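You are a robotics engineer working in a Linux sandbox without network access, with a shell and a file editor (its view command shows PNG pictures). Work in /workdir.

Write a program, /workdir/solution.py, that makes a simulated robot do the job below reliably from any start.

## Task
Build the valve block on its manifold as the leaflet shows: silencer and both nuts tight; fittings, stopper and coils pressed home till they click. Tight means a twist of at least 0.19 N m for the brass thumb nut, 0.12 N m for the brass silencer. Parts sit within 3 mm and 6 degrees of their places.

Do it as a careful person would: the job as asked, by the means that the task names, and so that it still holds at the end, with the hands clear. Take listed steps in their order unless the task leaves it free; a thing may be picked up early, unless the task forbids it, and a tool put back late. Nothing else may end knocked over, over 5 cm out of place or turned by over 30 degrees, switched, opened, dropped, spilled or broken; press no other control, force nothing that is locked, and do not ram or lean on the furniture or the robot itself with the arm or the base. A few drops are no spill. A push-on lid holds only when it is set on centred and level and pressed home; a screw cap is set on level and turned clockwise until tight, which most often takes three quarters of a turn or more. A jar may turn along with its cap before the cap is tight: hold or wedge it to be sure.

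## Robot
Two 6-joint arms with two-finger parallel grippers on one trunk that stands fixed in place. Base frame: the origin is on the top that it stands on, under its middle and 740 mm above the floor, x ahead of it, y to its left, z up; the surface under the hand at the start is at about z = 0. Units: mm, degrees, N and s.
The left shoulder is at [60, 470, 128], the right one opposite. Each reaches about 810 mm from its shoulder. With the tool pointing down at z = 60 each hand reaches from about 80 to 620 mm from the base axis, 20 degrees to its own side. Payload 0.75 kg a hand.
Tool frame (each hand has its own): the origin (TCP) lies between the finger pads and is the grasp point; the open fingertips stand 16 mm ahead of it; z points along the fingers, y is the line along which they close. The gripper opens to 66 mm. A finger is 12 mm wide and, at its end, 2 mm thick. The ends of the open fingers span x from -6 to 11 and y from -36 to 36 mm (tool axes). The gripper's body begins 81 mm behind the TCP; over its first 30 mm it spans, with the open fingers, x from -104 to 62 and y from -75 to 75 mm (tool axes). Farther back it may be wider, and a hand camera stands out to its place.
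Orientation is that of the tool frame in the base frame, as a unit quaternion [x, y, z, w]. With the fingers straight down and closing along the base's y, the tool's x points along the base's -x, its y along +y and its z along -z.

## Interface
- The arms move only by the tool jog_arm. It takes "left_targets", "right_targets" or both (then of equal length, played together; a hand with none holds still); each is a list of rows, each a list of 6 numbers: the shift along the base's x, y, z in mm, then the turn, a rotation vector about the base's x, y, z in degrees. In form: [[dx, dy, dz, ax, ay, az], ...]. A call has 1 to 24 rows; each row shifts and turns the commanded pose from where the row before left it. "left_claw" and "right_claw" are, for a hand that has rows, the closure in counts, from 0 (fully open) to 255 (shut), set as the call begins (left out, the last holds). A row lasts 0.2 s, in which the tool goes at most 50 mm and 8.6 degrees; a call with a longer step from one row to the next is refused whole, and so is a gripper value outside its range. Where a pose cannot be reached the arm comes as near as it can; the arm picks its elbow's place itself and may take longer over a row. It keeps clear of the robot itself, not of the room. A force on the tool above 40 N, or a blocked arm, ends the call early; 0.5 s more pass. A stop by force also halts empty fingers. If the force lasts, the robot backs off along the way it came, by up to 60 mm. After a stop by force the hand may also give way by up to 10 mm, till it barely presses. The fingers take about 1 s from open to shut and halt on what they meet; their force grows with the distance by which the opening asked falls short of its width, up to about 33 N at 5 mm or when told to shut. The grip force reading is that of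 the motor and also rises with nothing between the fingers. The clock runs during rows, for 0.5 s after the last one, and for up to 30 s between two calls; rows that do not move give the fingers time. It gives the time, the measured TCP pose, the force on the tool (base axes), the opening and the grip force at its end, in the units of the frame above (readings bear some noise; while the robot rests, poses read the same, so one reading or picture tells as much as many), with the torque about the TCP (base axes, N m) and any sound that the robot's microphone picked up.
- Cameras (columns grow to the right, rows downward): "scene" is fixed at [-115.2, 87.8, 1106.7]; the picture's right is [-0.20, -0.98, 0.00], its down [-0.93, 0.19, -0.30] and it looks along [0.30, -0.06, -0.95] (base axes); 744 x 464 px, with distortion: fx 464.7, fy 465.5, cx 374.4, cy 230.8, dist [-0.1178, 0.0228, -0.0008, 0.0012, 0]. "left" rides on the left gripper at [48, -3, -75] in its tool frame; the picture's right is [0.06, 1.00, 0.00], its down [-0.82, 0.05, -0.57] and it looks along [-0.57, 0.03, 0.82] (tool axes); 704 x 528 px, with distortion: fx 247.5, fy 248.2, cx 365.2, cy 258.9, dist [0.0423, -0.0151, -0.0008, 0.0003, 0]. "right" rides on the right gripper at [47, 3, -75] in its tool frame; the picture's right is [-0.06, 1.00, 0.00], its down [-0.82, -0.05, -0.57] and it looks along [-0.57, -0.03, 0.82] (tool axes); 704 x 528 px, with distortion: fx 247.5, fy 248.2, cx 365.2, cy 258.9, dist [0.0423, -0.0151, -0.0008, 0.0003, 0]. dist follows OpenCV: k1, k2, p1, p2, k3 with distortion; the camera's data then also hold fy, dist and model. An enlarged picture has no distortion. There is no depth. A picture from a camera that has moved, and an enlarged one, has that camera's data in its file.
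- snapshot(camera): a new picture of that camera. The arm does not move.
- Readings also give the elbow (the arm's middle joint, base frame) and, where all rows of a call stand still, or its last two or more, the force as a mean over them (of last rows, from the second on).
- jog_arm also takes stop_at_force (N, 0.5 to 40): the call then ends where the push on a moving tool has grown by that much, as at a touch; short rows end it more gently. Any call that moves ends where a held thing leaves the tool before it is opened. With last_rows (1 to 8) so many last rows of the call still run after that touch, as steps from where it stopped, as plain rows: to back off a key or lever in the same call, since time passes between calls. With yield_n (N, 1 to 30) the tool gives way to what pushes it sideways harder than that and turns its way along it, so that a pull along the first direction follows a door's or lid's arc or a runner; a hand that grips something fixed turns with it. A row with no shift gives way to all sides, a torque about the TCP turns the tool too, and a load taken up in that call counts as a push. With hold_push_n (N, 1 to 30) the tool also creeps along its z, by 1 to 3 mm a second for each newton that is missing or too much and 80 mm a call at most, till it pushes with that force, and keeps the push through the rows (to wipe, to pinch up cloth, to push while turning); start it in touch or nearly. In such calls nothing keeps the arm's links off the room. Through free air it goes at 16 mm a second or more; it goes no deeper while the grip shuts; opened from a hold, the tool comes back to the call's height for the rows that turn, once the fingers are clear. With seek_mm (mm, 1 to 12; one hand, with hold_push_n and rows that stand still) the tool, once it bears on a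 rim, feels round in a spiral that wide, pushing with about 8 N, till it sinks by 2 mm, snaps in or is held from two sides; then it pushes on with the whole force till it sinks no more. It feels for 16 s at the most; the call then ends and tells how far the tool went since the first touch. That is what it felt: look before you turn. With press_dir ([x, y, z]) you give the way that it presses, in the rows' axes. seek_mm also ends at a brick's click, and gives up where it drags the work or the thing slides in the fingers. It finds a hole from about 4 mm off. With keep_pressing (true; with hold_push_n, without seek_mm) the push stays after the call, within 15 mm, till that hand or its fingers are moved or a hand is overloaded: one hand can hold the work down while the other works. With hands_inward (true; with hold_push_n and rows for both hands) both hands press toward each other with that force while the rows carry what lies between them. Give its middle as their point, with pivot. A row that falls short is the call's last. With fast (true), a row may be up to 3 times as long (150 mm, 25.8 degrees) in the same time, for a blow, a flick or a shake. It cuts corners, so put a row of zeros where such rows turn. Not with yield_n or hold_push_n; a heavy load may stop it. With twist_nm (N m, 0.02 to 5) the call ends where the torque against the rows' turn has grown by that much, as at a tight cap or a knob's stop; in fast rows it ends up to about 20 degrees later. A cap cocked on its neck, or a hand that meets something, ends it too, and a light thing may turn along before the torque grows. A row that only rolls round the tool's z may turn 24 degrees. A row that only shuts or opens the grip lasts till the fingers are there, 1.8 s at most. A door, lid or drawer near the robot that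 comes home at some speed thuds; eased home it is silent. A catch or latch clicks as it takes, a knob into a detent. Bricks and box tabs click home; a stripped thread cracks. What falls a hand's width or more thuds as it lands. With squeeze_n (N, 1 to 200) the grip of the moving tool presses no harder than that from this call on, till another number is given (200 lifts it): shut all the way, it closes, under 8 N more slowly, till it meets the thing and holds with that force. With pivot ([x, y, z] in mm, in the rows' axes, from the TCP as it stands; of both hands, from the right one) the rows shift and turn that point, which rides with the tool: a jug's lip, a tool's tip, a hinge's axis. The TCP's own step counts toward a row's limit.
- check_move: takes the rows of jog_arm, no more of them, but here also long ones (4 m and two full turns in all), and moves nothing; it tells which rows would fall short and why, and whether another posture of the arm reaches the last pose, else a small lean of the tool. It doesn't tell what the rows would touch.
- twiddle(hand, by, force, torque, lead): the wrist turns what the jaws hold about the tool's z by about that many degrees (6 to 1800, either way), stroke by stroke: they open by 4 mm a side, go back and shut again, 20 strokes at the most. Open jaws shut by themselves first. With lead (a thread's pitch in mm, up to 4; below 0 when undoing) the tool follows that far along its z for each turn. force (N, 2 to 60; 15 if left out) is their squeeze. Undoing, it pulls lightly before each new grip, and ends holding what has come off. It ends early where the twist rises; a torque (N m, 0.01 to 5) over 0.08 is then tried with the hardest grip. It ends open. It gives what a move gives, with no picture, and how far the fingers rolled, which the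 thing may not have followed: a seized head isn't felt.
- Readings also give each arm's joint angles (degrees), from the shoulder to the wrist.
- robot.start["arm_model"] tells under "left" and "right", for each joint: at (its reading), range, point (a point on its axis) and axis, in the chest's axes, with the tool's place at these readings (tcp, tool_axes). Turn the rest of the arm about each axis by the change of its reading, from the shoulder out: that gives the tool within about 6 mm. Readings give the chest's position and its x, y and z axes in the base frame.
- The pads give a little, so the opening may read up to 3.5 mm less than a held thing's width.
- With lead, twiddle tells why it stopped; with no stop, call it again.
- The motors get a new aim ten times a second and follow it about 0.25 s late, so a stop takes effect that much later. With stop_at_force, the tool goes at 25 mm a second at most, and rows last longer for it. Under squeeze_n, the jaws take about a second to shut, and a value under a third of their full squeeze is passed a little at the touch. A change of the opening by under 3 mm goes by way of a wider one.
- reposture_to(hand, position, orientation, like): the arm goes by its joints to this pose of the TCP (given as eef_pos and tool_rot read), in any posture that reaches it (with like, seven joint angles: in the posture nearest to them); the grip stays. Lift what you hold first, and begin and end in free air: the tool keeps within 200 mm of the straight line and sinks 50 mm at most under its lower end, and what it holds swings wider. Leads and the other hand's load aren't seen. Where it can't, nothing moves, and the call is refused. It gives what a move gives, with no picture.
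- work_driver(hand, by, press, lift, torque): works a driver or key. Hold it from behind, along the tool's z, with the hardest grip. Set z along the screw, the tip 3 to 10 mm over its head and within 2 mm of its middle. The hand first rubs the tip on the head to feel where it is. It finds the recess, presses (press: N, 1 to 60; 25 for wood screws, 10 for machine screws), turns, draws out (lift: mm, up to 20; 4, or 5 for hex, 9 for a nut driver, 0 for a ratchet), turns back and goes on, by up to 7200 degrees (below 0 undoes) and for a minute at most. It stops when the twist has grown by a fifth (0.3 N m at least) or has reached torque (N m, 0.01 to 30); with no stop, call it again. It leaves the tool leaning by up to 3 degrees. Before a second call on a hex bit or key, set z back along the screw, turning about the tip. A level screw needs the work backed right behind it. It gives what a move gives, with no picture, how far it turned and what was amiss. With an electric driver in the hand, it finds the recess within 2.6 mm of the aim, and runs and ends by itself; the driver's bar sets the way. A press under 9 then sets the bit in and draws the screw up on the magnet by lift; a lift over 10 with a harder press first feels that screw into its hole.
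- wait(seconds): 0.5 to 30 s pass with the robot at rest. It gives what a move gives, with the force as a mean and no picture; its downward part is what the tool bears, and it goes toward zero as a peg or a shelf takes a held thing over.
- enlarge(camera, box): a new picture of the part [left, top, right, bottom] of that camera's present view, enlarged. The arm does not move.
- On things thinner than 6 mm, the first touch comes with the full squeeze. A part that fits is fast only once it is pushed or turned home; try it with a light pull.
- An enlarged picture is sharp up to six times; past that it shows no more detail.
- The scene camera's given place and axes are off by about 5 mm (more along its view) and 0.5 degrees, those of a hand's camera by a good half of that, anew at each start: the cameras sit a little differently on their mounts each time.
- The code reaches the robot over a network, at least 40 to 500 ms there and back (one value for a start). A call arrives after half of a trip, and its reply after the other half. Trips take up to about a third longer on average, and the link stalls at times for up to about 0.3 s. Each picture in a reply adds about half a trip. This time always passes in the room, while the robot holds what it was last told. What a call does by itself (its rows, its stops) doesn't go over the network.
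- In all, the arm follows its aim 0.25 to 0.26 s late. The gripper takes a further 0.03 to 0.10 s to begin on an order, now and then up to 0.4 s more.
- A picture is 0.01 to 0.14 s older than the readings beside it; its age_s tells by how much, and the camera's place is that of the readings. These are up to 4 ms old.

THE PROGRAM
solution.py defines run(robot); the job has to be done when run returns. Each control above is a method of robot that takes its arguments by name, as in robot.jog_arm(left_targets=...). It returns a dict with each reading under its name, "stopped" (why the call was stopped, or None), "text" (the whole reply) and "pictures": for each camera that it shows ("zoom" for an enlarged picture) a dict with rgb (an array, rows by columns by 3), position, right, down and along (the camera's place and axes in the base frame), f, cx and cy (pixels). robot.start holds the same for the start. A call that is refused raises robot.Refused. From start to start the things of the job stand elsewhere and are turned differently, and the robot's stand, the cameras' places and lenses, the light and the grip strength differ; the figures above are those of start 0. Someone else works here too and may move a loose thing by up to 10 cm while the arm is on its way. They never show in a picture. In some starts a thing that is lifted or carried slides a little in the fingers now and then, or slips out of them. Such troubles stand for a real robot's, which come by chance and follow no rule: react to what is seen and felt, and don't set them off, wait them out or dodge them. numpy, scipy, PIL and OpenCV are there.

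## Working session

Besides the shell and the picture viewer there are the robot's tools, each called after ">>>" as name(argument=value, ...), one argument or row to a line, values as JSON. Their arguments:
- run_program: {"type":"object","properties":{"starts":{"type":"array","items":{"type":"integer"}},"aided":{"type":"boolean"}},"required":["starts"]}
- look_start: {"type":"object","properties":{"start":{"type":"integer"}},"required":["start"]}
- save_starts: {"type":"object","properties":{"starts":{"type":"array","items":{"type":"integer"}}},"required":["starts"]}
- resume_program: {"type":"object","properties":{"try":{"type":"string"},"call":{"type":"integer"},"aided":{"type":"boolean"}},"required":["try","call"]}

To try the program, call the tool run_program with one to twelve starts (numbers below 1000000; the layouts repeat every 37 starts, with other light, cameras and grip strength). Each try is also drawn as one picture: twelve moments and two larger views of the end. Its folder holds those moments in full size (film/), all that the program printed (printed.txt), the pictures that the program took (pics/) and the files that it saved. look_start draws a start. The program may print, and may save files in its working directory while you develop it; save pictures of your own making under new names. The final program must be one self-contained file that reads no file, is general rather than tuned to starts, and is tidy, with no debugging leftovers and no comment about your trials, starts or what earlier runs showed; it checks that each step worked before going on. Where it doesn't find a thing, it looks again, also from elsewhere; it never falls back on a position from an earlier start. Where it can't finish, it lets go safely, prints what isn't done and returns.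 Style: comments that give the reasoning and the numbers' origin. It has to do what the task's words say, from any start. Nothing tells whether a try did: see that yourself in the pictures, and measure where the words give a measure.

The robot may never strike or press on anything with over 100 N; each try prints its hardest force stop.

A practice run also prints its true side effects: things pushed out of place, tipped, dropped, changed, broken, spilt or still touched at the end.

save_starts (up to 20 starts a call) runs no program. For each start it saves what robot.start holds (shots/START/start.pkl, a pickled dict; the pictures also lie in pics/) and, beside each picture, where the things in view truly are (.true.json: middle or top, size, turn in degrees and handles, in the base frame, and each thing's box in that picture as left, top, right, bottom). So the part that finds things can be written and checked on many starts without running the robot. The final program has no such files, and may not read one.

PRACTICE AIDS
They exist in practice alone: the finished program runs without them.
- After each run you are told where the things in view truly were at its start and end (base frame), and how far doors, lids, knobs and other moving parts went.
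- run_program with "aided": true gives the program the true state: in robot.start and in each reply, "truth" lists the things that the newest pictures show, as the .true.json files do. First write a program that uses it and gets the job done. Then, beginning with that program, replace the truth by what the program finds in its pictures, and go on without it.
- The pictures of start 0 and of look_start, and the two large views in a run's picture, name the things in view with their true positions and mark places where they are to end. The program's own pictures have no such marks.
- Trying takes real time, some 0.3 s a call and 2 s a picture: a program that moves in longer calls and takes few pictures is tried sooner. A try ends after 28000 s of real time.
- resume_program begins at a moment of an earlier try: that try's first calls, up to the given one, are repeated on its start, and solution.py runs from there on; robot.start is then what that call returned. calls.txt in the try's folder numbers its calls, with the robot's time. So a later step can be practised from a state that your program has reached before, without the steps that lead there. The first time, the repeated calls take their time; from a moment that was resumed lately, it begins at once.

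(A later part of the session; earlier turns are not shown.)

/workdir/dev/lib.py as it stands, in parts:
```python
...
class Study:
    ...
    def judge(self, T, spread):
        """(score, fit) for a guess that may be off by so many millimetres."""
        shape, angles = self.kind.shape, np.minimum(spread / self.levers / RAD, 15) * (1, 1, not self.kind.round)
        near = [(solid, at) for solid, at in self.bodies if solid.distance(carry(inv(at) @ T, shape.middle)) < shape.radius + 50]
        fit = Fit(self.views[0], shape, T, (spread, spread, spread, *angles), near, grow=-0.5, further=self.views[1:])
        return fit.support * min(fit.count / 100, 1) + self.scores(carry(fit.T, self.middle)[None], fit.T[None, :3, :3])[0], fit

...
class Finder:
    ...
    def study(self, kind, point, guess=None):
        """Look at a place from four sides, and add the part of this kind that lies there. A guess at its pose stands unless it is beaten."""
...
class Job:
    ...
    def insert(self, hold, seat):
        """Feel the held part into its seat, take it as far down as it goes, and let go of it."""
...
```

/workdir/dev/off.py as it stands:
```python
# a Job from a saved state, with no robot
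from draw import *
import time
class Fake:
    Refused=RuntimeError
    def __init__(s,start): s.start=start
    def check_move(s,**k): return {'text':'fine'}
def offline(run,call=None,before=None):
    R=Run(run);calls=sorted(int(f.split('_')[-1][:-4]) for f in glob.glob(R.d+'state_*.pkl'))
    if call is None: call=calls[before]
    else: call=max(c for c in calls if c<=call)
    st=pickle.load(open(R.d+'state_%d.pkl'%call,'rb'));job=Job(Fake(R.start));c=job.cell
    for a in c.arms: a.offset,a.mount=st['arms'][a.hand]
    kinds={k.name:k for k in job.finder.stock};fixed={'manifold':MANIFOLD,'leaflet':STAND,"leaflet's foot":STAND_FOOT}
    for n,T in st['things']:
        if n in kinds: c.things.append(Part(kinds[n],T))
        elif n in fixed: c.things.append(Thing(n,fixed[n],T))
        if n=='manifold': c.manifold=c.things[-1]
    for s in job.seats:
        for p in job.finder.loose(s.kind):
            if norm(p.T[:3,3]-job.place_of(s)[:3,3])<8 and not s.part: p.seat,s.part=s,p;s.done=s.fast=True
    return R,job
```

```bash
cd /workdir; cat src/i_job.py
```

```text
# ----------------------------------------------------------------------------------------------
# The job
# ----------------------------------------------------------------------------------------------

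class Seat:
    """A part's place on the manifold.

    The part meets its hole or its pins entry mm over that place, and is surely in once it is lower
    than caught. There it either slides home, or clicks, or is screwed. base is the seat under it,
    where the part goes on to another part and not on to the manifold.
    """

    def __init__(self, name, kind, at, entry, caught=None, clicks=False, thread=None, base=None):
        self.name, self.kind, self.T, self.entry, self.caught = name, kind, pose(at), entry, caught or entry - 4.5
        self.clicks, self.thread, self.base = clicks, thread, base
        self.part, self.fast, self.done, self.doubt = None, not (clicks or thread), False, None

    def height(self):
        """How far over its place the part was last seen."""
        return self.part.T[2, 3] - DECK - self.T[2, 3]

    def holds(self, miss, slack):
        """Whether a part that is seen so far from its place (shift and turn) is in its hole or on its pins."""
        yaw = 180 if self.kind.round else 1.0 if self.kind is STRAP else 3.5
        return (-4 - slack < miss[2] < self.caught + 1 and norm(miss[:2]) < 2.5 + slack
                and norm(miss[3:5]) < (2.5 if self.kind is STRAP else 4.5) + slack and abs(miss[5]) < yaw + slack / 4)


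class Thread:
    """pitch in mm, the twist that counts as tight in N m, and the height for the fingertips over the seat."""

    def __init__(self, pitch, twist, tips):
        self.pitch, self.twist, self.tips = pitch, twist, tips


def leaflet_steps():
    """The seats in the leaflet's order; stations are counted from the left.

    The silencer's thread begins 4 mm down its hole. The strap's middle sinks half way if only one end is on its stud.
    """
    stations = list(enumerate(STATIONS, 1))
    valves = [Seat(kind.name, kind, (0, y, 8), 8) for kind, y in zip(VALVES, STATIONS)]
    return [Seat("silencer", SILENCER, (FRONT, EXHAUST, -8), 8, 5.7, thread=Thread(1.25, 0.12, 13.0)),
            *[Seat("fitting %d" % k, FITTING, (FRONT, y, -10), 10, clicks=True) for k, y in stations[:3]],
            Seat("stopper", STOPPER, (FRONT, STATIONS[3], -10), 10, clicks=True),
            *[Seat("seal %d" % k, SEAL, (0, y, 0), 16) for k, y in stations],
            *valves,
            Seat("strap", STRAP, (POSTS[0][0], 0, 36), 24, 9),
            *[Seat(side + " nut", NUT, (x, y, 46), 14, thread=Thread(1.0, 0.19, 8.5)) for side, (x, y) in zip(("left", "right"), POSTS)],
            *[Seat("coil %d" % k, COIL, (STEM, y, 36), 18, clicks=True, base=valves[k - 1]) for k, y in stations[:3]]]


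def clicked(arm):
    """Whether the last thing heard was a snap; a part that comes out again pops."""
    return arm.sounds.rfind("snap") > arm.sounds.rfind("pop")


class Job:
    def __init__(self, robot):
        self.seats = leaflet_steps()
        stock = collections.Counter([RACK] + [seat.kind for seat in self.seats])
        self.cell = Cell(robot)
        self.finder, self.planner = Finder(self.cell, stock), Planner(self.cell)
        self.busy = None  # the hold that is being tried

    def place_of(self, seat):
        return self.cell.manifold.T @ seat.T

    def bodies_near(self, point, but):
        return bodies_of([thing for thing in self.finder.standing() if thing not in but and norm(thing.middle() - point) < 200])

    def over(self, arm, tool, height):
        self.cell.travel(arm, arm.joints_for(shifted(tool, EZ * height)))

    # Taking and leaving

    def pick(self, part, hold):
        arm, cell, self.busy = hold.arm, self.cell, hold
        arm.set_claw(OPEN)
        self.over(arm, hold.tool, HOVER)
        self.finder.pinpoint(arm, part)
        T = min(stances(part.kind, part.T), key=lambda stance: norm(change_between(hold.T, stance)[3:]))
        tool, change = T @ hold.grasp.G, change_between(hold.T, T)
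        if (norm(change[:3]) > 10 or norm(change[3:]) > 12 or arm.margin(arm.joints_for(tool)) < 0
                or cell.room(part, T).clearance(tool, hold.opening, cap=2.0, floor=-20.0) < min(0.5, hold.gap - 1)):
            raise Changed("the %s does not lie as it seemed to" % part.name)
        tool = shifted(tool, EZ * max(0, 0.5 + part.shape.bottom(T) - lowest_of(fingers_at(tool, hold.opening))))
        arm.set_claw(hold.opening)
        slant = tool[2, 1]  # pads that stand aslant come in along their own plane
        arm.line(shifted(tool, unit(EZ - slant * tool[:3, 1]) * (10 + 40 * abs(slant))), 14)
        arm.line(tool, 4)
        short = (tool - arm.true_pose())[:3, 3]
        if norm(short) > 3:  # a stretched arm's friction can hold it back by as much
            arm.line(shifted(tool, 0.6 * short), 4)
        miss = change_between(tool, arm.true_pose())
        if norm(miss[:3]) > 5:
            self.finder.lose(part)
            raise Trouble("the fingers stopped %.0f mm from their place at the %s" % (norm(miss[:3]), part.name))
        arm.grip(0)
        cell.note("gripped", part.name, miss[:3], arm.opening, arm.reply[arm.hand + "_grip_force"])
        if not -4.5 < arm.opening - hold.grasp.width < 2.5:  # the pads give by up to 3.5 mm
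            self.finder.lose(part)
            raise Trouble("the fingers shut to %.0f mm on the %s" % (arm.opening, part.name))
        place = inv(arm.true_pose()) @ T
        arm.held, arm.width = part, hold.grasp.width
        arm.hold = shifted(place, -EY * (place @ hold.grasp.G)[1, 3])  # shutting fingers centre it
        arm.rise(HOVER)

    def look_in_hand(self, arm, beside=()):
        """Measure how the part sits in the fingers. Gives the view, and whether it sits as was thought."""
        part = arm.held
        view = self.cell.look(arm, np.vstack([*beside, around(carry(arm.true_pose() @ arm.hold, part.shape.middle), part.shape.radius + 8)]))
        tool, pads = arm.true_pose(), inv(arm.hold) @ pose((0, 0, 10))
        # Between flat pads a part can slide along them and swivel about the closing axis, and little else.
        fit = fit_near_or_far(view, part.shape, [tool @ arm.hold], (1.2, 1, 1.2, 1, 3, 1.5), (4, 1, 4, 1.5, 10, 2),
                              blockers=self.bodies_near(tool[:3, 3], [part]), pivot=pads)
        self.cell.note("in hand", part.name, fit.support, fit.count, change_between(tool @ arm.hold @ pads, fit.T @ pads), arm.opening)
        if fit.support < 0.35:
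            return view, False
        if part.kind is STRAP:  # one end shows, aslant: only its width in an enlarged picture tells how far off it is
            end = carry(fit.T, EZ * 10 - EY * 103 * np.sign(arm.hold[0, 1]))
            closer = Fit(self.cell.look(arm, around(end, 13)), part.shape, fit.T, (1.5, 0.3, 0.4, 0.2, 0.5, 0.3), pivot=pads)
            self.cell.note("far end", closer.support, closer.count, change_between(fit.T @ pads, closer.T @ pads))
            fit = closer if closer.support > 0.7 else fit
        change = change_between(arm.hold, inv(tool) @ fit.T)
        arm.hold = inv(tool) @ fit.T
        return view, norm(change[:3]) < 4 and norm(change[3:]) < 5

    def release(self, probe, opening):
        arm = probe.arm
        probe.relax()
        arm.held.T, arm.held = probe.pose(), None
        arm.grip(opening)
        arm.rise(HOVER)
        arm.grip(OPEN)

    def set_down(self, hold):
        """Stand the held part on the table, after a look that the spot is still bare."""
        arm, self.busy = hold.arm, hold
        for _ in range(3):
            self.over(arm, hold.T @ inv(arm.hold), HOVER)
            self.look_in_hand(arm)
            self.finder.observe(arm)
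            tool = hold.T @ inv(arm.hold)
            if (arm.margin(arm.joints_for(tool)) > 0
                    and self.cell.room(arm.held).clearance(tool, hold.opening, arm.load(np.eye(4)), 2.0, -20.0) > 1):
                break
            hold = self.planner.spot_for(arm, hold.T[:3, 3])
        else:
            raise Trouble("no bare spot was found for the %s" % arm.held.name)
        probe, part = Probe(arm, arm.hold, hold.T), arm.held
        probe.go_over(10, 14)
        probe.go_over(3, 4)
        probe.land(0)
        probe.push(6)
        self.cell.note("set down", part.name, probe.miss())
        self.release(probe, hold.opening)
        part.T = shifted(hold.T, (part.T - hold.T)[:3, 3] * (1, 1, 0))
        if part.askew():  # it was let go tipped, and has fallen flat
            self.finder.lose(part)
        elif tilt_of(part.T) > 30:  # it may roll or topple
            self.finder.fallen[part.kind] = part.middle()

    # Seating

    def sight(self, view, seat, beside):
        """The seat's pose as this view shows it, so that the arm's own errors cancel."""
        S = seen = self.place_of(seat)
        steps = [(self.cell.manifold, MANIFOLD_MARKS, (1.5, 1.5, 1.5, 0.3, 0.3, 0.3))]
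        if seat.base:  # a valve has a little play on its pins, but is too small to tell its own distance
            steps.append((seat.base.part, seat.base.kind.shape, (1, 1, 0.1, 0.1, 0.1, 0.3)))
        for base, shape, spread in steps:
            place = inv(base.T) @ S
            fit = Fit(view, shape, seen @ inv(place), spread, self.bodies_near(S[:3, 3], [base, seat.part]) + beside, place)
            self.cell.note("sight", fit.support, fit.count, change_between(S, fit.T @ place))
            seen = fit.T @ place if fit.support > 0.4 else seen
        return seen

    def insert(self, hold, seat):
        """Feel the held part into its seat, take it as far down as it goes, and let go of it."""
        arm, part, S, self.busy = hold.arm, hold.arm.held, self.place_of(seat), hold
        for _ in range(5):
            self.over(arm, hold.T @ inv(arm.hold), seat.entry + 25)
            view, steady = self.look_in_hand(arm, [around(S[:3, 3] + EZ * seat.entry, 40)])
            if not steady:
                hold = self.planner.at_seat(seat, part, **self.planner.as_held(arm)).best(0)
                if not hold:
                    raise Changed("the %s has slid too far in the fingers" % part.name)
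                continue
            probe = Probe(arm, arm.hold, self.sight(view, seat, arm.load(arm.true_pose())) @ inv(S) @ hold.T)
            arm.sounds = ""
            if self.enter(probe, seat):
                break
            probe.relax()
            arm.rise(seat.entry + 25 - probe.miss()[2])
        else:
            raise Trouble("the %s did not go in" % part.name)
        part.seat, seat.part = seat, part
        self.release(probe, hold.opening)
        seat.fast = clicked(arm) if seat.clicks else not seat.thread

    def enter(self, probe, seat):
        """One attempt at finding the seat; tells whether the part is in."""
        # Holes 40 mm apart allow over a degree of yaw; those of the strap, 200 mm apart, a quarter of one.
        within = (0.4, 0.15) if seat.kind is STRAP else (0.6, 180 if seat.kind.round else 0.5)
        probe.go_over(seat.entry + 4, 8)
        probe.centre(seat.entry, *within)
        self.cell.note("centred", probe.miss())
        probe.land(seat.entry)
        probe.arm.trace = [probe.miss()[:3]]  # note
        found = probe.feel(seat.caught, 0 if seat.kind.round else 2)
        self.cell.note("felt", found, probe.miss(), "tool", probe.arm.true_pose()[:3, :3].T @ (probe.miss()[:3] * (1, 1, 0)), len(probe.arm.trace) - 1, *[vec(*t).round(1) for t in probe.arm.trace])
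        if found and not seat.thread:
            probe.sink(3.0 if seat.clicks else 1.5)
            self.cell.note("sunk", probe.miss())
        if found and not clicked(probe.arm):  # the hand also sinks where the part only swivels in the fingers
            self.look_in_hand(probe.arm)
            probe.hold = probe.arm.hold
            self.cell.note("before release", probe.miss())
            found = seat.holds(probe.miss(), 1.0)
        if found and seat.clicks:  # one that stays high and silent stands on a rim, and would fall if let go
            probe.press((8, 8, 11, 14, 18), lambda: clicked(probe.arm))
            found = clicked(probe.arm) or probe.miss()[2] < seat.entry / 2 - 1
        elif found and seat.thread:
            probe.push(PUSH)
        self.cell.note("pressed", found, probe.miss(), probe.arm.sounds)
        return found

    def height_in(self, arm, seat):
        """How far over its seat a part is seen from where the hand is; None if it is not seen to be in."""
        part, S = seat.part, self.place_of(seat)
        view = self.cell.look(arm, around(S[:3, 3] + EZ * seat.entry / 2, max(45, part.shape.radius + 10)))
        seen = self.sight(view, seat, [(solid, shifted(S, EZ * height)) for solid in part.shape.solids for height in (0, seat.entry)])
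        others, yaw = self.bodies_near(S[:3, 3], [part]), 0.01 if part.kind.round else 1.0
        fit = fit_near_or_far(view, part.shape, [shifted(seen, EZ * height) for height in np.arange(0, seat.entry + 1, 4)],
                              (0.8, 0.8, 2, 1.5, 1.5, yaw), (4, 4, 6, 7, 7, 5 * yaw), blockers=others, pivot=np.eye(4), grow=-0.5)
        miss, foreign = change_between(seen, fit.T), self.finder.tints(arm, view).foreign(part.shape, fit.T, others)
        self.cell.note("height", seat.name, fit.support, fit.count, foreign, miss)
        plain = fit.support > 0.55 and foreign < 0.25
        part.fitted = S @ inv(seen) @ fit.T if plain else None
        if plain and seat.holds(miss, 0.0):
            part.T, part.error = shifted(S, EZ * max(miss[2], 0)), fit.T[:3, 3] - S[:3, 3] - EZ * max(miss[2], 0)
            return miss[2]
        part.error = seen[:3, 3] - S[:3, 3]
        return None

    def inspect(self, seat, arm):
        """How far over its seat a part is, looking from elsewhere if need be. One that is not in counts as loose again."""
        part, target, fitted = seat.part, self.place_of(seat)[:3, 3] + EZ * seat.entry, None
        arm = arm or min(self.cell.arms, key=lambda arm: norm(arm.true_pose()[:3, 3] - target))
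        for attitude in (None, (0, 10), (60, 0), (-60, 0), (0, 35)):
            if attitude or norm(arm.true_pose()[:3, 3] - target) > 130:
                goal = self.cell.viewpoint(arm, target, 110 + part.shape.radius, *(attitude or (0, 0)))
                if goal is None:
                    continue
                self.cell.travel(arm, goal)
            height = self.height_in(arm, seat)
            if height is not None:
                return height
            if fitted is not None and part.fitted is not None and norm(change_between(fitted, part.fitted)[:3]) < 3:
                break  # two views agree that it is askew
            fitted = fitted if part.fitted is None else part.fitted
        part.seat = seat.part = None
        if fitted is None:
            self.finder.lose(part)
        else:
            part.T, self.finder.fallen[part.kind] = fitted, target
        raise Trouble("the %s is not in its seat" % part.name)

    def press_home(self, seat):
        """Push on a part's top with the tips of the shut fingers."""
        top = seat.kind.shape.top()
        pokes = [Grasp(pose(EZ * top - R[:, 2] * TIP, R), 0.0) for R in [rot(EY * lean) @ DOWN for lean in range(-30, 31, 5)]]
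        holds = self.planner.at_seat(seat, seat.part, grasps=pokes)
        hold = self.busy = min(filter(None, map(holds.best, range(holds.bound.size))), key=lambda hold: hold.cost, default=None)
        if not hold:
            raise Trouble("no hand can press on the %s" % seat.name)
        arm = hold.arm
        self.over(arm, hold.tool, seat.entry + 25)
        self.height_in(arm, seat)
        height = seat.height()
        probe = Probe(arm, inv(hold.grasp.G), shifted(hold.T, seat.part.error))
        arm.grip(0)
        arm.sounds = ""
        probe.go_over(height + 3, 8)
        probe.centre(height, 1.0, 180)
        probe.land(height)
        probe.press((8, 11, 14, 18, 23, 28) if seat.clicks else (8, 8, 11, 11), lambda: clicked(arm))
        self.cell.note("poked", probe.miss(), arm.sounds)
        # A part that takes 28 N at its full depth had clicked before, though it was not heard.
        seat.fast = seat.fast or clicked(arm) or height < 0.8
        probe.relax()
        arm.rise(HOVER)
        arm.grip(OPEN)
        return arm

    def longest_stroke(self, seat, opening):
        """The upright hold from which a hand can roll farthest round a part, and how far that is."""
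        room, rolls, best = self.cell.room(seat.part), np.arange(-164, 165, 4), (0, 0, None)
        grasp, S = Grasp(pose(EZ * (seat.thread.tips + TIP), DOWN), opening), self.place_of(seat)
        for arm in self.cell.arms:
            low, high = (arm.joints_for(shifted(S @ grasp.G, EZ * rise)) * vec(1, 1, 1, 1, 1, 0) for rise in (0, seat.kind.shape.height))
            margin = min(arm.margin(low), arm.margin(high), 20)
            if margin > -0.99:
                tools = [arm.true_pose(low + vec(0, 0, 0, 0, 0, roll)) for roll in rolls]
                for free, run in itertools.groupby(tools, lambda tool: room.clearance(tool, opening, cap=3.0) > 2.5):
                    run = list(run)
                    stroke = 4 * (len(run) - 2)  # the first step is kept for the wrist's run-up
                    if free and stroke > 0 and stroke + margin > best[0]:
                        best = (stroke + margin, stroke, Hold(arm, grasp, run[1] @ inv(grasp.G), opening))
        if best[1] < 20:
            raise Trouble("no hand has room to turn the %s" % seat.name)
        return best[2], best[1]

    def tighten(self, seat):
        width = seat.kind.grips[0][1]
        hold, stroke = self.longest_stroke(seat, width + 8)
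        arm, self.busy = hold.arm, hold
        arm.set_claw(OPEN)
        self.over(arm, hold.tool, seat.kind.shape.height)
        self.height_in(arm, seat)
        wrench = Wrench(arm, shifted(hold.tool, seat.part.error), stroke, width, hold.opening)
        arm.set_claw(hold.opening)
        arm.line(shifted(wrench.home, EZ * 10), 10)
        arm.line(wrench.home, 4)
        arm.trace = []  # note
        twist = wrench.screw(seat.height(), seat.thread)
        self.cell.note("twists", arm.hand, stroke, np.round(wrench.idle, 2), vec(wrench.walked()), *arm.trace)
        seat.fast = twist is not None
        seat.doubt = "the fingers slipped at %.2f N m" % twist if seat.fast and twist < seat.thread.twist else None
        wrench.let_go()
        arm.rise(HOVER)
        arm.grip(OPEN)
        return arm

    def finish(self, seat, arm):
        """See that a part in its seat is right down and fast, and work at it until it is.

        Its height is seen to about 1 mm, so the task's 3 mm are not used up before pressing has been tried.
        """
        for allowed in (1.8, 2.2, 2.6, 2.6):
            if self.inspect(seat, arm) < allowed and seat.fast:
                seat.part.T, seat.done = self.place_of(seat), True
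                return
            arm = self.tighten(seat) if seat.thread else self.press_home(seat)
        raise Trouble("the %s does not go home" % seat.name)

    # The whole

    def fetch(self, seat):
        """Bring a part one move nearer to this seat. Gives the arm that did."""
        parts = self.finder.find(seat.kind)
        on_top = [part for part in parts if part.middle()[2] > DECK + 3 and norm(part.middle() - self.cell.manifold.middle()) < 140]
        try:
            move = self.planner.plan(on_top or parts, seat)
        except Trouble:  # they may lie otherwise than was thought
            for part in on_top or parts:
                self.finder.lose(part)
            raise
        self.cell.note("==", seat.name, move.part.name, move.part.T, move.take.arm.hand, "lean", move.take.grasp.lean, "w", move.take.grasp.width, "cost", move.cost, "home" if move.home else move.leave.T)
        self.pick(move.part, move.take)
        if move.home:
            self.insert(move.leave, seat)
        else:
            self.set_down(move.leave)
        return move.take.arm

    def recover(self, trouble):
        """After trouble, leave the hands empty, open and clear of the work."""
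        hold, self.busy = self.busy, None
        if not hold:
            return
        arm = hold.arm
        if not isinstance(trouble, (Changed, Dropped)):
            self.planner.failed[arm].append(hold.tool)
        for _ in range(3):
            try:
                if arm.held and arm.opening < 4:
                    part, arm.held = arm.held, None
                    part.T = arm.true_pose() @ arm.hold
                    self.finder.lose(part)
                if arm.held:
                    arm.rise(30)
                    self.set_down(self.planner.spot_for(arm, arm.true_pose()[:3, 3]))
                else:
                    arm.grip(max(arm.opening, min(hold.opening, arm.opening + 8)))
                    arm.rise(HOVER)
                    arm.grip(OPEN)
                return
            except Trouble as further:
                trouble = further
                self.cell.note("TROUBLE again", trouble)
        raise trouble

    def fill(self, seat):
        searches = 0
        for _ in range(16):
            try:
                arm = None if seat.part else self.fetch(seat)
                if seat.part:
                    self.finish(seat, arm)
                self.busy = None
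                if seat.done:
                    return
            except Trouble as trouble:
                print("%s: %s" % (seat.name, trouble))
                self.cell.note("TROUBLE", trouble)
                self.recover(trouble)
                searches += isinstance(trouble, Missing)
                if searches == 3:
                    break
        raise Trouble("the %s could not be fitted" % seat.name)

    def work(self):
        self.cell.calibrate()
        self.finder.search(list(self.finder.stock), 14)
        for seat in self.seats:
            self.fill(seat)

    def stand_back(self):
        for arm in self.cell.arms:
            self.cell.park(arm)


def run(robot):
    job = Job(robot)
    for step in (job.work, job.stand_back):
        try:
            step()
        except (Trouble, robot.Refused) as trouble:
            print("Stopped: %s." % trouble)
    for seat in job.seats:
        if seat.doubt:
            print("The %s may not be tight: %s." % (seat.name, seat.doubt))
    left = [seat.name for seat in job.seats if not seat.done]
    print("Not done: %s." % ", ".join(left) if left else "The valve block is built.")
```

```bash
cd /workdir; cat src/h_feel.py; cat dev/full.py; cat dev/drop.py; cat tools/build.py
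```

```text
# ----------------------------------------------------------------------------------------------
# Feeling a part into its place
# ----------------------------------------------------------------------------------------------

SHOULDER = vec(0, 1, 0, 0, 0, 0)
PUSH = 8.0  # N; the joints' friction takes about three of them
GUESSES = np.stack(np.meshgrid(*[np.arange(-4, 4.01, 0.2)] * 2), -1).reshape(-1, 2)  # where a hole may truly be


def swept(a, b):
    """How surely a stroke from a to b falls into a hole at each of the guesses; chamfers catch from about 0.7 mm."""
    along = np.clip((GUESSES - a) @ (b - a) / max((b - a) @ (b - a), 1e-9), 0, 1)
    return np.exp(-((GUESSES - a - along[:, None] * (b - a)) ** 2).sum(1) / 0.7 ** 2)


class Probe:
    """Moves a frame that rides with the tool (hold) toward the pose goal, in touch with things.

    The big joints stick and then jump by millimetres. So the shoulder only bears down, and the
    light wrist joints steer: a millimetre costs them just 0.3 degrees of lean.
    """

    def __init__(self, arm, hold, goal):
        self.arm, self.hold, self.goal = arm, hold, goal

    def pose(self):
        return self.arm.true_pose() @ self.hold

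    def miss(self):
        return step_between(self.goal, self.pose())

    def jacobian(self):
        return self.arm.chain.jacobian(self.arm.q + self.arm.offset, self.pose()[:3, 3])

    def sidestep(self, shift, yaw=0.0):
        """The change of the joints for a level shift and a turn about the upright."""
        step, joints = np.zeros(6), [1, 3, 4, 5]
        step[joints] = np.linalg.solve(self.jacobian()[[0, 1, 2, 5]][:, joints], np.r_[shift, 0, yaw])
        return step

    def pushing(self, force):
        arm = self.arm
        return arm.rest_aim(arm.q) + arm.push_aim(arm.q + arm.offset, -EZ * force, self.pose()[:3, 3])

    def send(self, aims):
        if not self.arm.send(aims):
            raise Trouble("the %s arm was stopped: %s" % (self.arm.hand, self.arm.why))

    def push(self, force):
        self.send([self.pushing(force)] * 2)

    def go_over(self, height, pace):
        self.arm.line(shifted(self.goal @ inv(self.hold), EZ * height), pace)

    def centre(self, height, within, yaw_within):
        """Steer so that landing at this height will hit the goal. A dying shake frees the wrist of its friction."""
        for _ in range(3):
            slope, miss = self.jacobian()[:3, 1], self.miss()
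            shift = -miss[:2] - slope[:2] * (height - miss[2]) / slope[2]
            if norm(shift) < within and abs(miss[5]) < yaw_within:
                break
            step = self.sidestep(shift, -miss[5] * (yaw_within < 90)) * (1 - SHOULDER)
            aim, shake = self.arm.rest_aim(self.arm.q + step), np.where(step < 0, -1, 1) * vec(0, 0, 0, 0.25, 0.2, 0.3)
            self.send([aim + shake * size * (-1) ** k for k, size in enumerate(np.linspace(1.8, 0.5, 6))] + [aim])

    def land(self, height):
        """Lower the shoulder alone, as if to go 3.5 mm under this height."""
        way = (self.miss()[2] - height + 3.5) / -self.jacobian()[2, 1]
        aim = self.arm.rest_aim(self.arm.q) + SHOULDER * STICK
        self.send([aim + SHOULDER * way * share for share in (0, 0.33, 0.66, 1)])

    def wiggle(self, rock):
        """Push while the wrist goes round a shrinking circle and rocks about the upright by so many degrees.

        A part that hangs on a rim, or has found one of its two pins, then slides down.
        """
        aim, turns = self.pushing(PUSH + 2), zip(np.linspace(0, 4 * np.pi, 11), np.linspace(1, 0.5, 11))
        self.send([aim + size * self.sidestep(3 * vec(np.cos(a), np.sin(a)), rock * np.sin(0.75 * a)) for a, size in turns] + [aim])

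    def feel(self, caught, rock):
        """Drag the part to and fro until it sinks under the height caught; tell whether it did.

        Each stroke crosses the likeliest places not yet crossed. The aim runs ahead of the part
        on a leash, whose length adapts to the friction. A part that sinks a little or will not be
        dragged has snagged on something: more dragging would only jam it and tilt the hand.
        """
        spread = (GUESSES ** 2).sum(1) / 2
        belief = np.exp(-spread / 0.9 ** 2) + 0.1 * np.exp(-spread / 1.8 ** 2)  # the cameras' errors, mostly and at worst
        strokes = [length * vec(np.cos(a), np.sin(a)) for a in np.arange(32) * np.pi / 16 for length in (1.5, 2.5, 3.5)]
        leash, drift, snagged = 2.0, np.zeros(2), True
        self.push(PUSH)
        for _ in range(20):
            before = self.miss()
            here = before[:2]
            if before[2] < caught or norm(here) > 6 or norm(before[3:5]) > 4:
                break
            if snagged:
                self.wiggle(rock)
                snagged = False
                self.arm.trace.append(self.miss()[:3])  # note
            else:
                stroke = max(strokes, key=lambda way: belief @ swept(here, here + way) / (3 + norm(way)))
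                aim, step = self.pushing(PUSH), self.sidestep(stroke + unit(stroke) * leash + drift)
                self.send([aim + step * share for share in (0.5, 0.75, 1)])
                short = here + stroke - self.miss()[:2]
                leash, drift = np.clip(leash + 0.5 * short @ unit(stroke), 0.5, 4.5), np.clip(drift + 0.25 * short, -1.5, 1.5)
                belief *= 1 - 0.4 * swept(here, here + stroke)
                snagged = short @ unit(stroke) > 0.75 * norm(stroke)
                self.arm.trace.append((*(here + stroke), *self.miss()[:3]))  # note
            belief *= 1 - 0.8 * swept(here, self.miss()[:2])
            snagged = snagged or self.miss()[2] < before[2] - 0.5
        return self.miss()[2] < caught and norm(self.miss()[:2]) < 6

    def sink(self, height):
        """Go down to this height, upright again, wherever the hole has put the part."""
        miss = self.miss()
        if miss[2] > height + 0.5:
            T = pose(self.goal[:3, 3] + (*miss[:2], height), rot(EZ * miss[5]) @ self.goal[:3, :3])
            self.arm.line(T @ inv(self.hold), 4)

    def press(self, forces, done):
        """Push ever harder until done(), or until the hand skids."""
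        start = self.miss()
        for force in forces:
            if done() or norm((self.miss() - start)[:2]) > 3.5:
                break
            self.push(force)

    def relax(self):
        self.send([self.arm.rest_aim(self.arm.q)] * 2)


class Wrench:
    """Screws a part down with the fingers, by strokes of the wrist that begin at the pose home.

    Under the full grip the fingers slip on a tight part at 0.2 to 0.4 N m, which is over what is
    asked and does the thread no harm. But a long or quick slip walks the hand off the part.
    """

    def __init__(self, arm, home, stroke, width, opening):
        self.arm, self.home, self.stroke, self.width, self.opening = arm, home, stroke, width, opening
        self.used, self.anchor = 0.0, None  # the degrees rolled since the fingers shut, and where they did
        self.idle = []  # the twists that the joint's friction alone has shown

    def walked(self):
        return norm((self.arm.true_pose()[:3, 3] - self.anchor)[:2])

    def come_back(self, sideways):
        """Return to the part if the hand is off by so much. The heads are 12 mm high, so height matters less."""
        back = (self.home - self.arm.true_pose())[:3, 3]
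        if norm(back[:2]) > sideways or abs(back[2]) > 4:
            self.arm.line(shifted(self.arm.true_pose(), back), 3)

    def let_go(self):
        self.arm.grip(self.opening)
        self.come_back(2.0)

    def take(self):
        """Begin a stroke. The open hand rolls a little too far back, and shows its friction as it comes forward."""
        if self.used:
            self.let_go()
        count = int(self.used / 22) + 2
        self.idle.append(self.arm.roll([-(self.used + 4) / count] * count + [2, 2]))
        self.come_back(4.0)
        self.arm.grip(0)
        self.used, self.anchor = 0.0, self.arm.true_pose()[:3, 3]
        if not -4.5 < self.arm.opening - self.width < 2.5:
            raise Trouble("the fingers shut to %.0f mm on a part %.0f mm wide" % (self.arm.opening, self.width))

    def turn(self, by, pace):
        """Roll on by up to so many degrees, pace a row. Gives how far it was, and the twist on the part."""
        if not self.idle or self.stroke - self.used < min(by, 8):
            self.take()
        by = min(by, self.stroke - self.used)
        count = int(np.ceil(by / pace))
        self.used += by
        return by, self.arm.roll([by / count] * count) - np.mean(self.idle[-8:])

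    def slip(self):
        """Roll a new grip on by one facet, 30 degrees. Gives the twist at which it slipped; None if the part turned along.

        A part that turns along takes up to 0.1 N m, and the opening stands still. On one that
        is fast, the facets work the fingers and the twist peaks. A reading has 0.03 N m of noise.
        """
        self.take()
        twists, openings = [], {self.arm.opening}
        while len(twists) < 2 or len(twists) < 8 and self.walked() < 4:
            twists.append(self.turn(4, 2)[1])
            openings.add(self.arm.opening)
        peak = np.convolve(twists, (0.5, 0.5), "valid").max()
        self.arm.trace.append(np.round([np.mean(twists), peak, len(openings)], 2))  # note
        return peak if peak > 0.145 and np.mean(twists) > (0.1 if len(openings) > 1 else 0.17) else None

    def screw(self, height, thread):
        """Run a part down from about this height and tighten it. Gives the twist that it took, or None if it never stopped."""
        twists = []
        while height > -2.5:  # the height is seen to about 1 mm
            by, twist = self.turn(*((90, 18) if height > 2.2 else (24, 6)))
            height -= by / 360 * thread.pitch
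            self.arm.trace.append(round(twist, 2))  # note
            if twist > 0.12 or self.walked() > 3:
                for twist in iter(self.slip, None):
                    twists.append(twist)
                    # Each slip creeps the part a degree or two tighter, so a weak grip makes more of them.
                    if len(twists) >= np.interp(np.median(twists) - thread.twist, (0, 0.1), (14, 3)):
                        self.arm.trace.append(np.round([height, *twists], 2))  # note
                        return np.mean(sorted(twists)[-2:])
                height -= 30 / 360 * thread.pitch
        return None
import traceback
_run=run;_init=Job.__init__;JOBS=[]
def _keep(self,robot): _init(self,robot);JOBS.append(self)
Job.__init__=_keep
_fill=Job.fill
def _fill2(self,seat):
    dump_cal(self.cell);dump_cal(self.cell,'state_%d.pkl'%(len(self.cell.robot.log)-1));self.cell.robot.save();_fill(self,seat)
Job.fill=_fill2
_print=print
def print(*a,**k):
    if k or a[0].startswith(('Stopped','The ','Not done')): _print(*a,**k)
def run(robot):
    robot=Log(robot)
    try: _run(robot)
    except Exception: traceback.print_exc(file=NOTES);NOTES.flush();_print('CRASH')
    finally:
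        robot.save()
        if JOBS and JOBS[0].cell.manifold: dump_cal(JOBS[0].cell)
import traceback
_run=run;_init=Job.__init__;JOBS=[]
def _keep(self,robot): _init(self,robot);JOBS.append(self)
Job.__init__=_keep
_fill=Job.fill
def _fill2(self,seat):
    dump_cal(self.cell);dump_cal(self.cell,'state_%d.pkl'%(len(self.cell.robot.log)-1));self.cell.robot.save();_fill(self,seat)
Job.fill=_fill2
_print=print
def print(*a,**k):
    if k or a[0].startswith(('Stopped','The ','Not done')): _print(*a,**k)
def run(robot):
    robot=Log(robot)
    try: _run(robot)
    except Exception: traceback.print_exc(file=NOTES);NOTES.flush();_print('CRASH')
    finally:
        robot.save()
        if JOBS and JOBS[0].cell.manifold: dump_cal(JOBS[0].cell)

# ---- stress test of the recovery: let go of parts in mid-carry (practice only) ----
STRESS=dict(share=0.45,first=0.4,armed=False,rng=None)
_go=Cell.go
def _go2(self,arm,goal):
    if arm.held and STRESS['armed'] and not np.isnan(goal).any():
        rng=STRESS['rng']
        if rng.random()<STRESS['first']:
            STRESS['armed']=False;T=arm.true_pose()
            for _ in range(8):
                a=rng.uniform(0,7);G=pose(T[:3,3],rot(vec(np.cos(a),np.sin(a),0)*rng.uniform(20,50)*(1 if arm.held.kind is not STRAP else .2))@T[:3,:3])
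                if arm.margin(arm.joints_for(G))>5 and self.room(arm.held).clearance(G,arm.opening,arm.load(np.eye(4)))>5 and not self.toward_body(arm,G).any(): arm.line(G,10);break
            self.note("DROP",arm.held.name,inv(self.manifold.T)@arm.true_pose()@arm.hold)
            arm.grip(min(arm.width+6,66));arm.grip(0);arm.grip(0)
            self.note("DROP did not fall")
        path=self.route(arm,goal)
        near=[k for k,q in enumerate(path) if (abs(carry(inv(self.manifold.T),arm.true_pose(q)[:3,3])[:2]-(-15,0))<(75,140)).all()]
        k=int(rng.choice(near)) if near and rng.random()<0.9 else int(rng.integers(len(path)))
        STRESS['armed']=False
        arm.follow(path[:k+1])
        self.note("DROP",arm.held.name,inv(self.manifold.T)@arm.true_pose()@arm.hold)
        arm.set_claw(min(arm.width+3,66));arm.follow(path[k:k+3]);arm.grip(0);arm.grip(0)
        self.note("DROP did not fall")
    _go(self,arm,goal)
Cell.go=_go2
def _tighten(self,seat):
    seat.fast=True;seat.skip=True
    return None
_finish=Job.finish
def _finish2(self,seat,arm):
    if seat.thread:
        self.inspect(seat,arm);seat.done=True
    else: _finish(self,seat,arm)
Job.finish=_finish2
_fill3=Job.fill
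_fetch=Job.fetch
class GiveUp(Exception): pass
def _fetch2(self,seat):
    seat.tries=getattr(seat,'tries',0)+1
    if seat.tries>7 or getattr(seat,'unfound',0)>0: raise GiveUp()
    try: return _fetch(self,seat)
    except Trouble as t:
        if isinstance(t,Missing): seat.unfound=getattr(seat,'unfound',0)+1
        raise
Job.fetch=_fetch2
def _fill4(self,seat):
    if STRESS['rng'] is None: STRESS['rng']=np.random.default_rng(int(abs(sum(self.cell.robot.start['left_eef_pos'])*1000))+SALT)
    STRESS['armed']=STRESS['rng'].random()<STRESS['share']
    try: _fill3(self,seat)
    except GiveUp:
        self.cell.note("TROUBLE GAVE UP",seat.name)
        if seat.kind in (SEAL,STRAP,*VALVES): raise Trouble('gave up')
Job.fill=_fill4
SALT=2

_study=Finder.study
def _study2(self,kind,point,guess=None):
    c0=len(self.cell.robot.log);things=[(t.name,t.T.copy()) for t in self.cell.things]
    _study(self,kind,point,guess)
    pickle.dump(dict(kind=kind.name,point=point,guess=guess,things=things,calls=(c0,len(self.cell.robot.log)),greys={a.hand:g for a,g in self.greys.items()}),open('study_%d.pkl'%c0,'wb'))
    self.cell.robot.save()
Finder.study=_study2
import glob,sys,re
src=''.join(open(f).read() for f in sorted(glob.glob('/workdir/src/*.py')))
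open('/workdir/dev/lib.py','w').write(src)
if len(sys.argv)>1 and sys.argv[1]=='final':
    out=''.join(l for l in src.splitlines(True) if not l.rstrip().endswith('# note') and not re.match(r'\s*(self\.)?(cell\.)?note\(',l))
    compile(out,'s','exec');open('/workdir/solution.py','w').write(out)
elif len(sys.argv)>1: open('/workdir/solution.py','w').write(src+'\n\n'+open('/workdir/dev/devtools.py').read()+'\n\n'+open(sys.argv[1]).read())
```

```bash
cd /workdir; python3 - <<'E'
import sys
sys.path.insert(0,'/workdir/tools'); from sub import sub
sub('f_find','''            bar = 0.9 if guess is None else study.judge(guess, 0.7)[0] + 0.08
''','''            bar = 1.25 if guess is None else study.judge(guess, 0.7)[0] + 0.08  # a perfect fit scores 2
''')
E
python3 tools/build.py; cd dev; cat st1.py; time python3 st1.py 030_start7:432:p 030_start0:530:p
```

```text
# replays a dumped study: st1.py RUN_startN call [plan]
from off import *
import sys
def replay(run,call):
    R=Run(run);f=max((f for f in glob.glob(R.d+'study_*.pkl') if int(f.split('_')[-1][:-4])<=call),key=lambda f:int(f.split('_')[-1][:-4]))
    d=pickle.load(open(f,'rb'));R,job=offline(run,call=call);c=job.cell;F=job.finder
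    kinds={k.name:k for k in F.stock};c.things=[t for t in c.things if not isinstance(t,Part)]+[Part(kinds[n],T) for n,T in d['things'] if n in kinds]
    for s in job.seats:
        s.part=None;s.done=False
        for p in F.loose(s.kind):
            if norm(p.T[:3,3]-job.place_of(s)[:3,3])<8 and not s.part: p.seat,s.part=s,p;s.done=s.fast=True
    kind=kinds[d['kind']];F.greys={a:d['greys'].get(a.hand) for a in c.arms};F.fallen[kind]=d['point']
    js=[j for j,p in enumerate(R.pics) if d['calls'][0]<=p[0]<d['calls'][1]]
    last=next(r for n,k,r in R.log[:d['calls'][1]][::-1] if 'left_opening' in r)
    for a in c.arms: a.read(last)
    def look(arm,points=None):
        j=js.pop(0);v=R.view(j);arm.q=R.A[v.hand].q;return v
    c.look=look;c.travel=lambda *a:None;c.note=lambda *v:print(run[4:],call,*[x if not isinstance(x,np.ndarray) else (x[:3,3].round(),round(tilt_of(x))) for x in [round(x,2) if isinstance(x,float) else x for x in v]],flush=True)
    F.study(kind,d['point'],d['guess']);return R,job,kind
if __name__=='__main__':
  for spec in sys.argv[1:]:
    run,call,*plan=spec.split(':');R,job,kind=replay(run,int(call))
    if plan:
        seat=next(s for s in job.seats if s.kind is kind and not s.done);t=time.process_time()
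        try:
            m=job.planner.plan([job.cell.things[-1]],seat);print('  ',m.part.name,m.cost,m.take.arm.hand,'w',m.take.grasp.width,'open',m.take.opening,'gap',m.take.gap,'lean',angle_between(m.take.tool[:3,2],-EZ),tilt_of(m.leave.T),time.process_time()-t)
        except Trouble as e: print(e)
start7 432 study seal 4 1.85 1.25 0.89 603 (array([259., -22.,  34.]), 0)
   seal 22.935863409993285 right w 22 open 38 gap 2.6250644476802645 lean 10.173176216099245 0.0 0.1613076369999984
start0 530 study seal 4 1.95 1.25 0.97 478 (array([520., 155.,   6.]), 12)
   seal 41.97049653037175 left w 22 open 38 gap 6.350381650608709 lean 3.7062121147384435 0.0 0.8985243470000004
real	0m10.804s
user	0m16.363s
sys	0m0.315s
```

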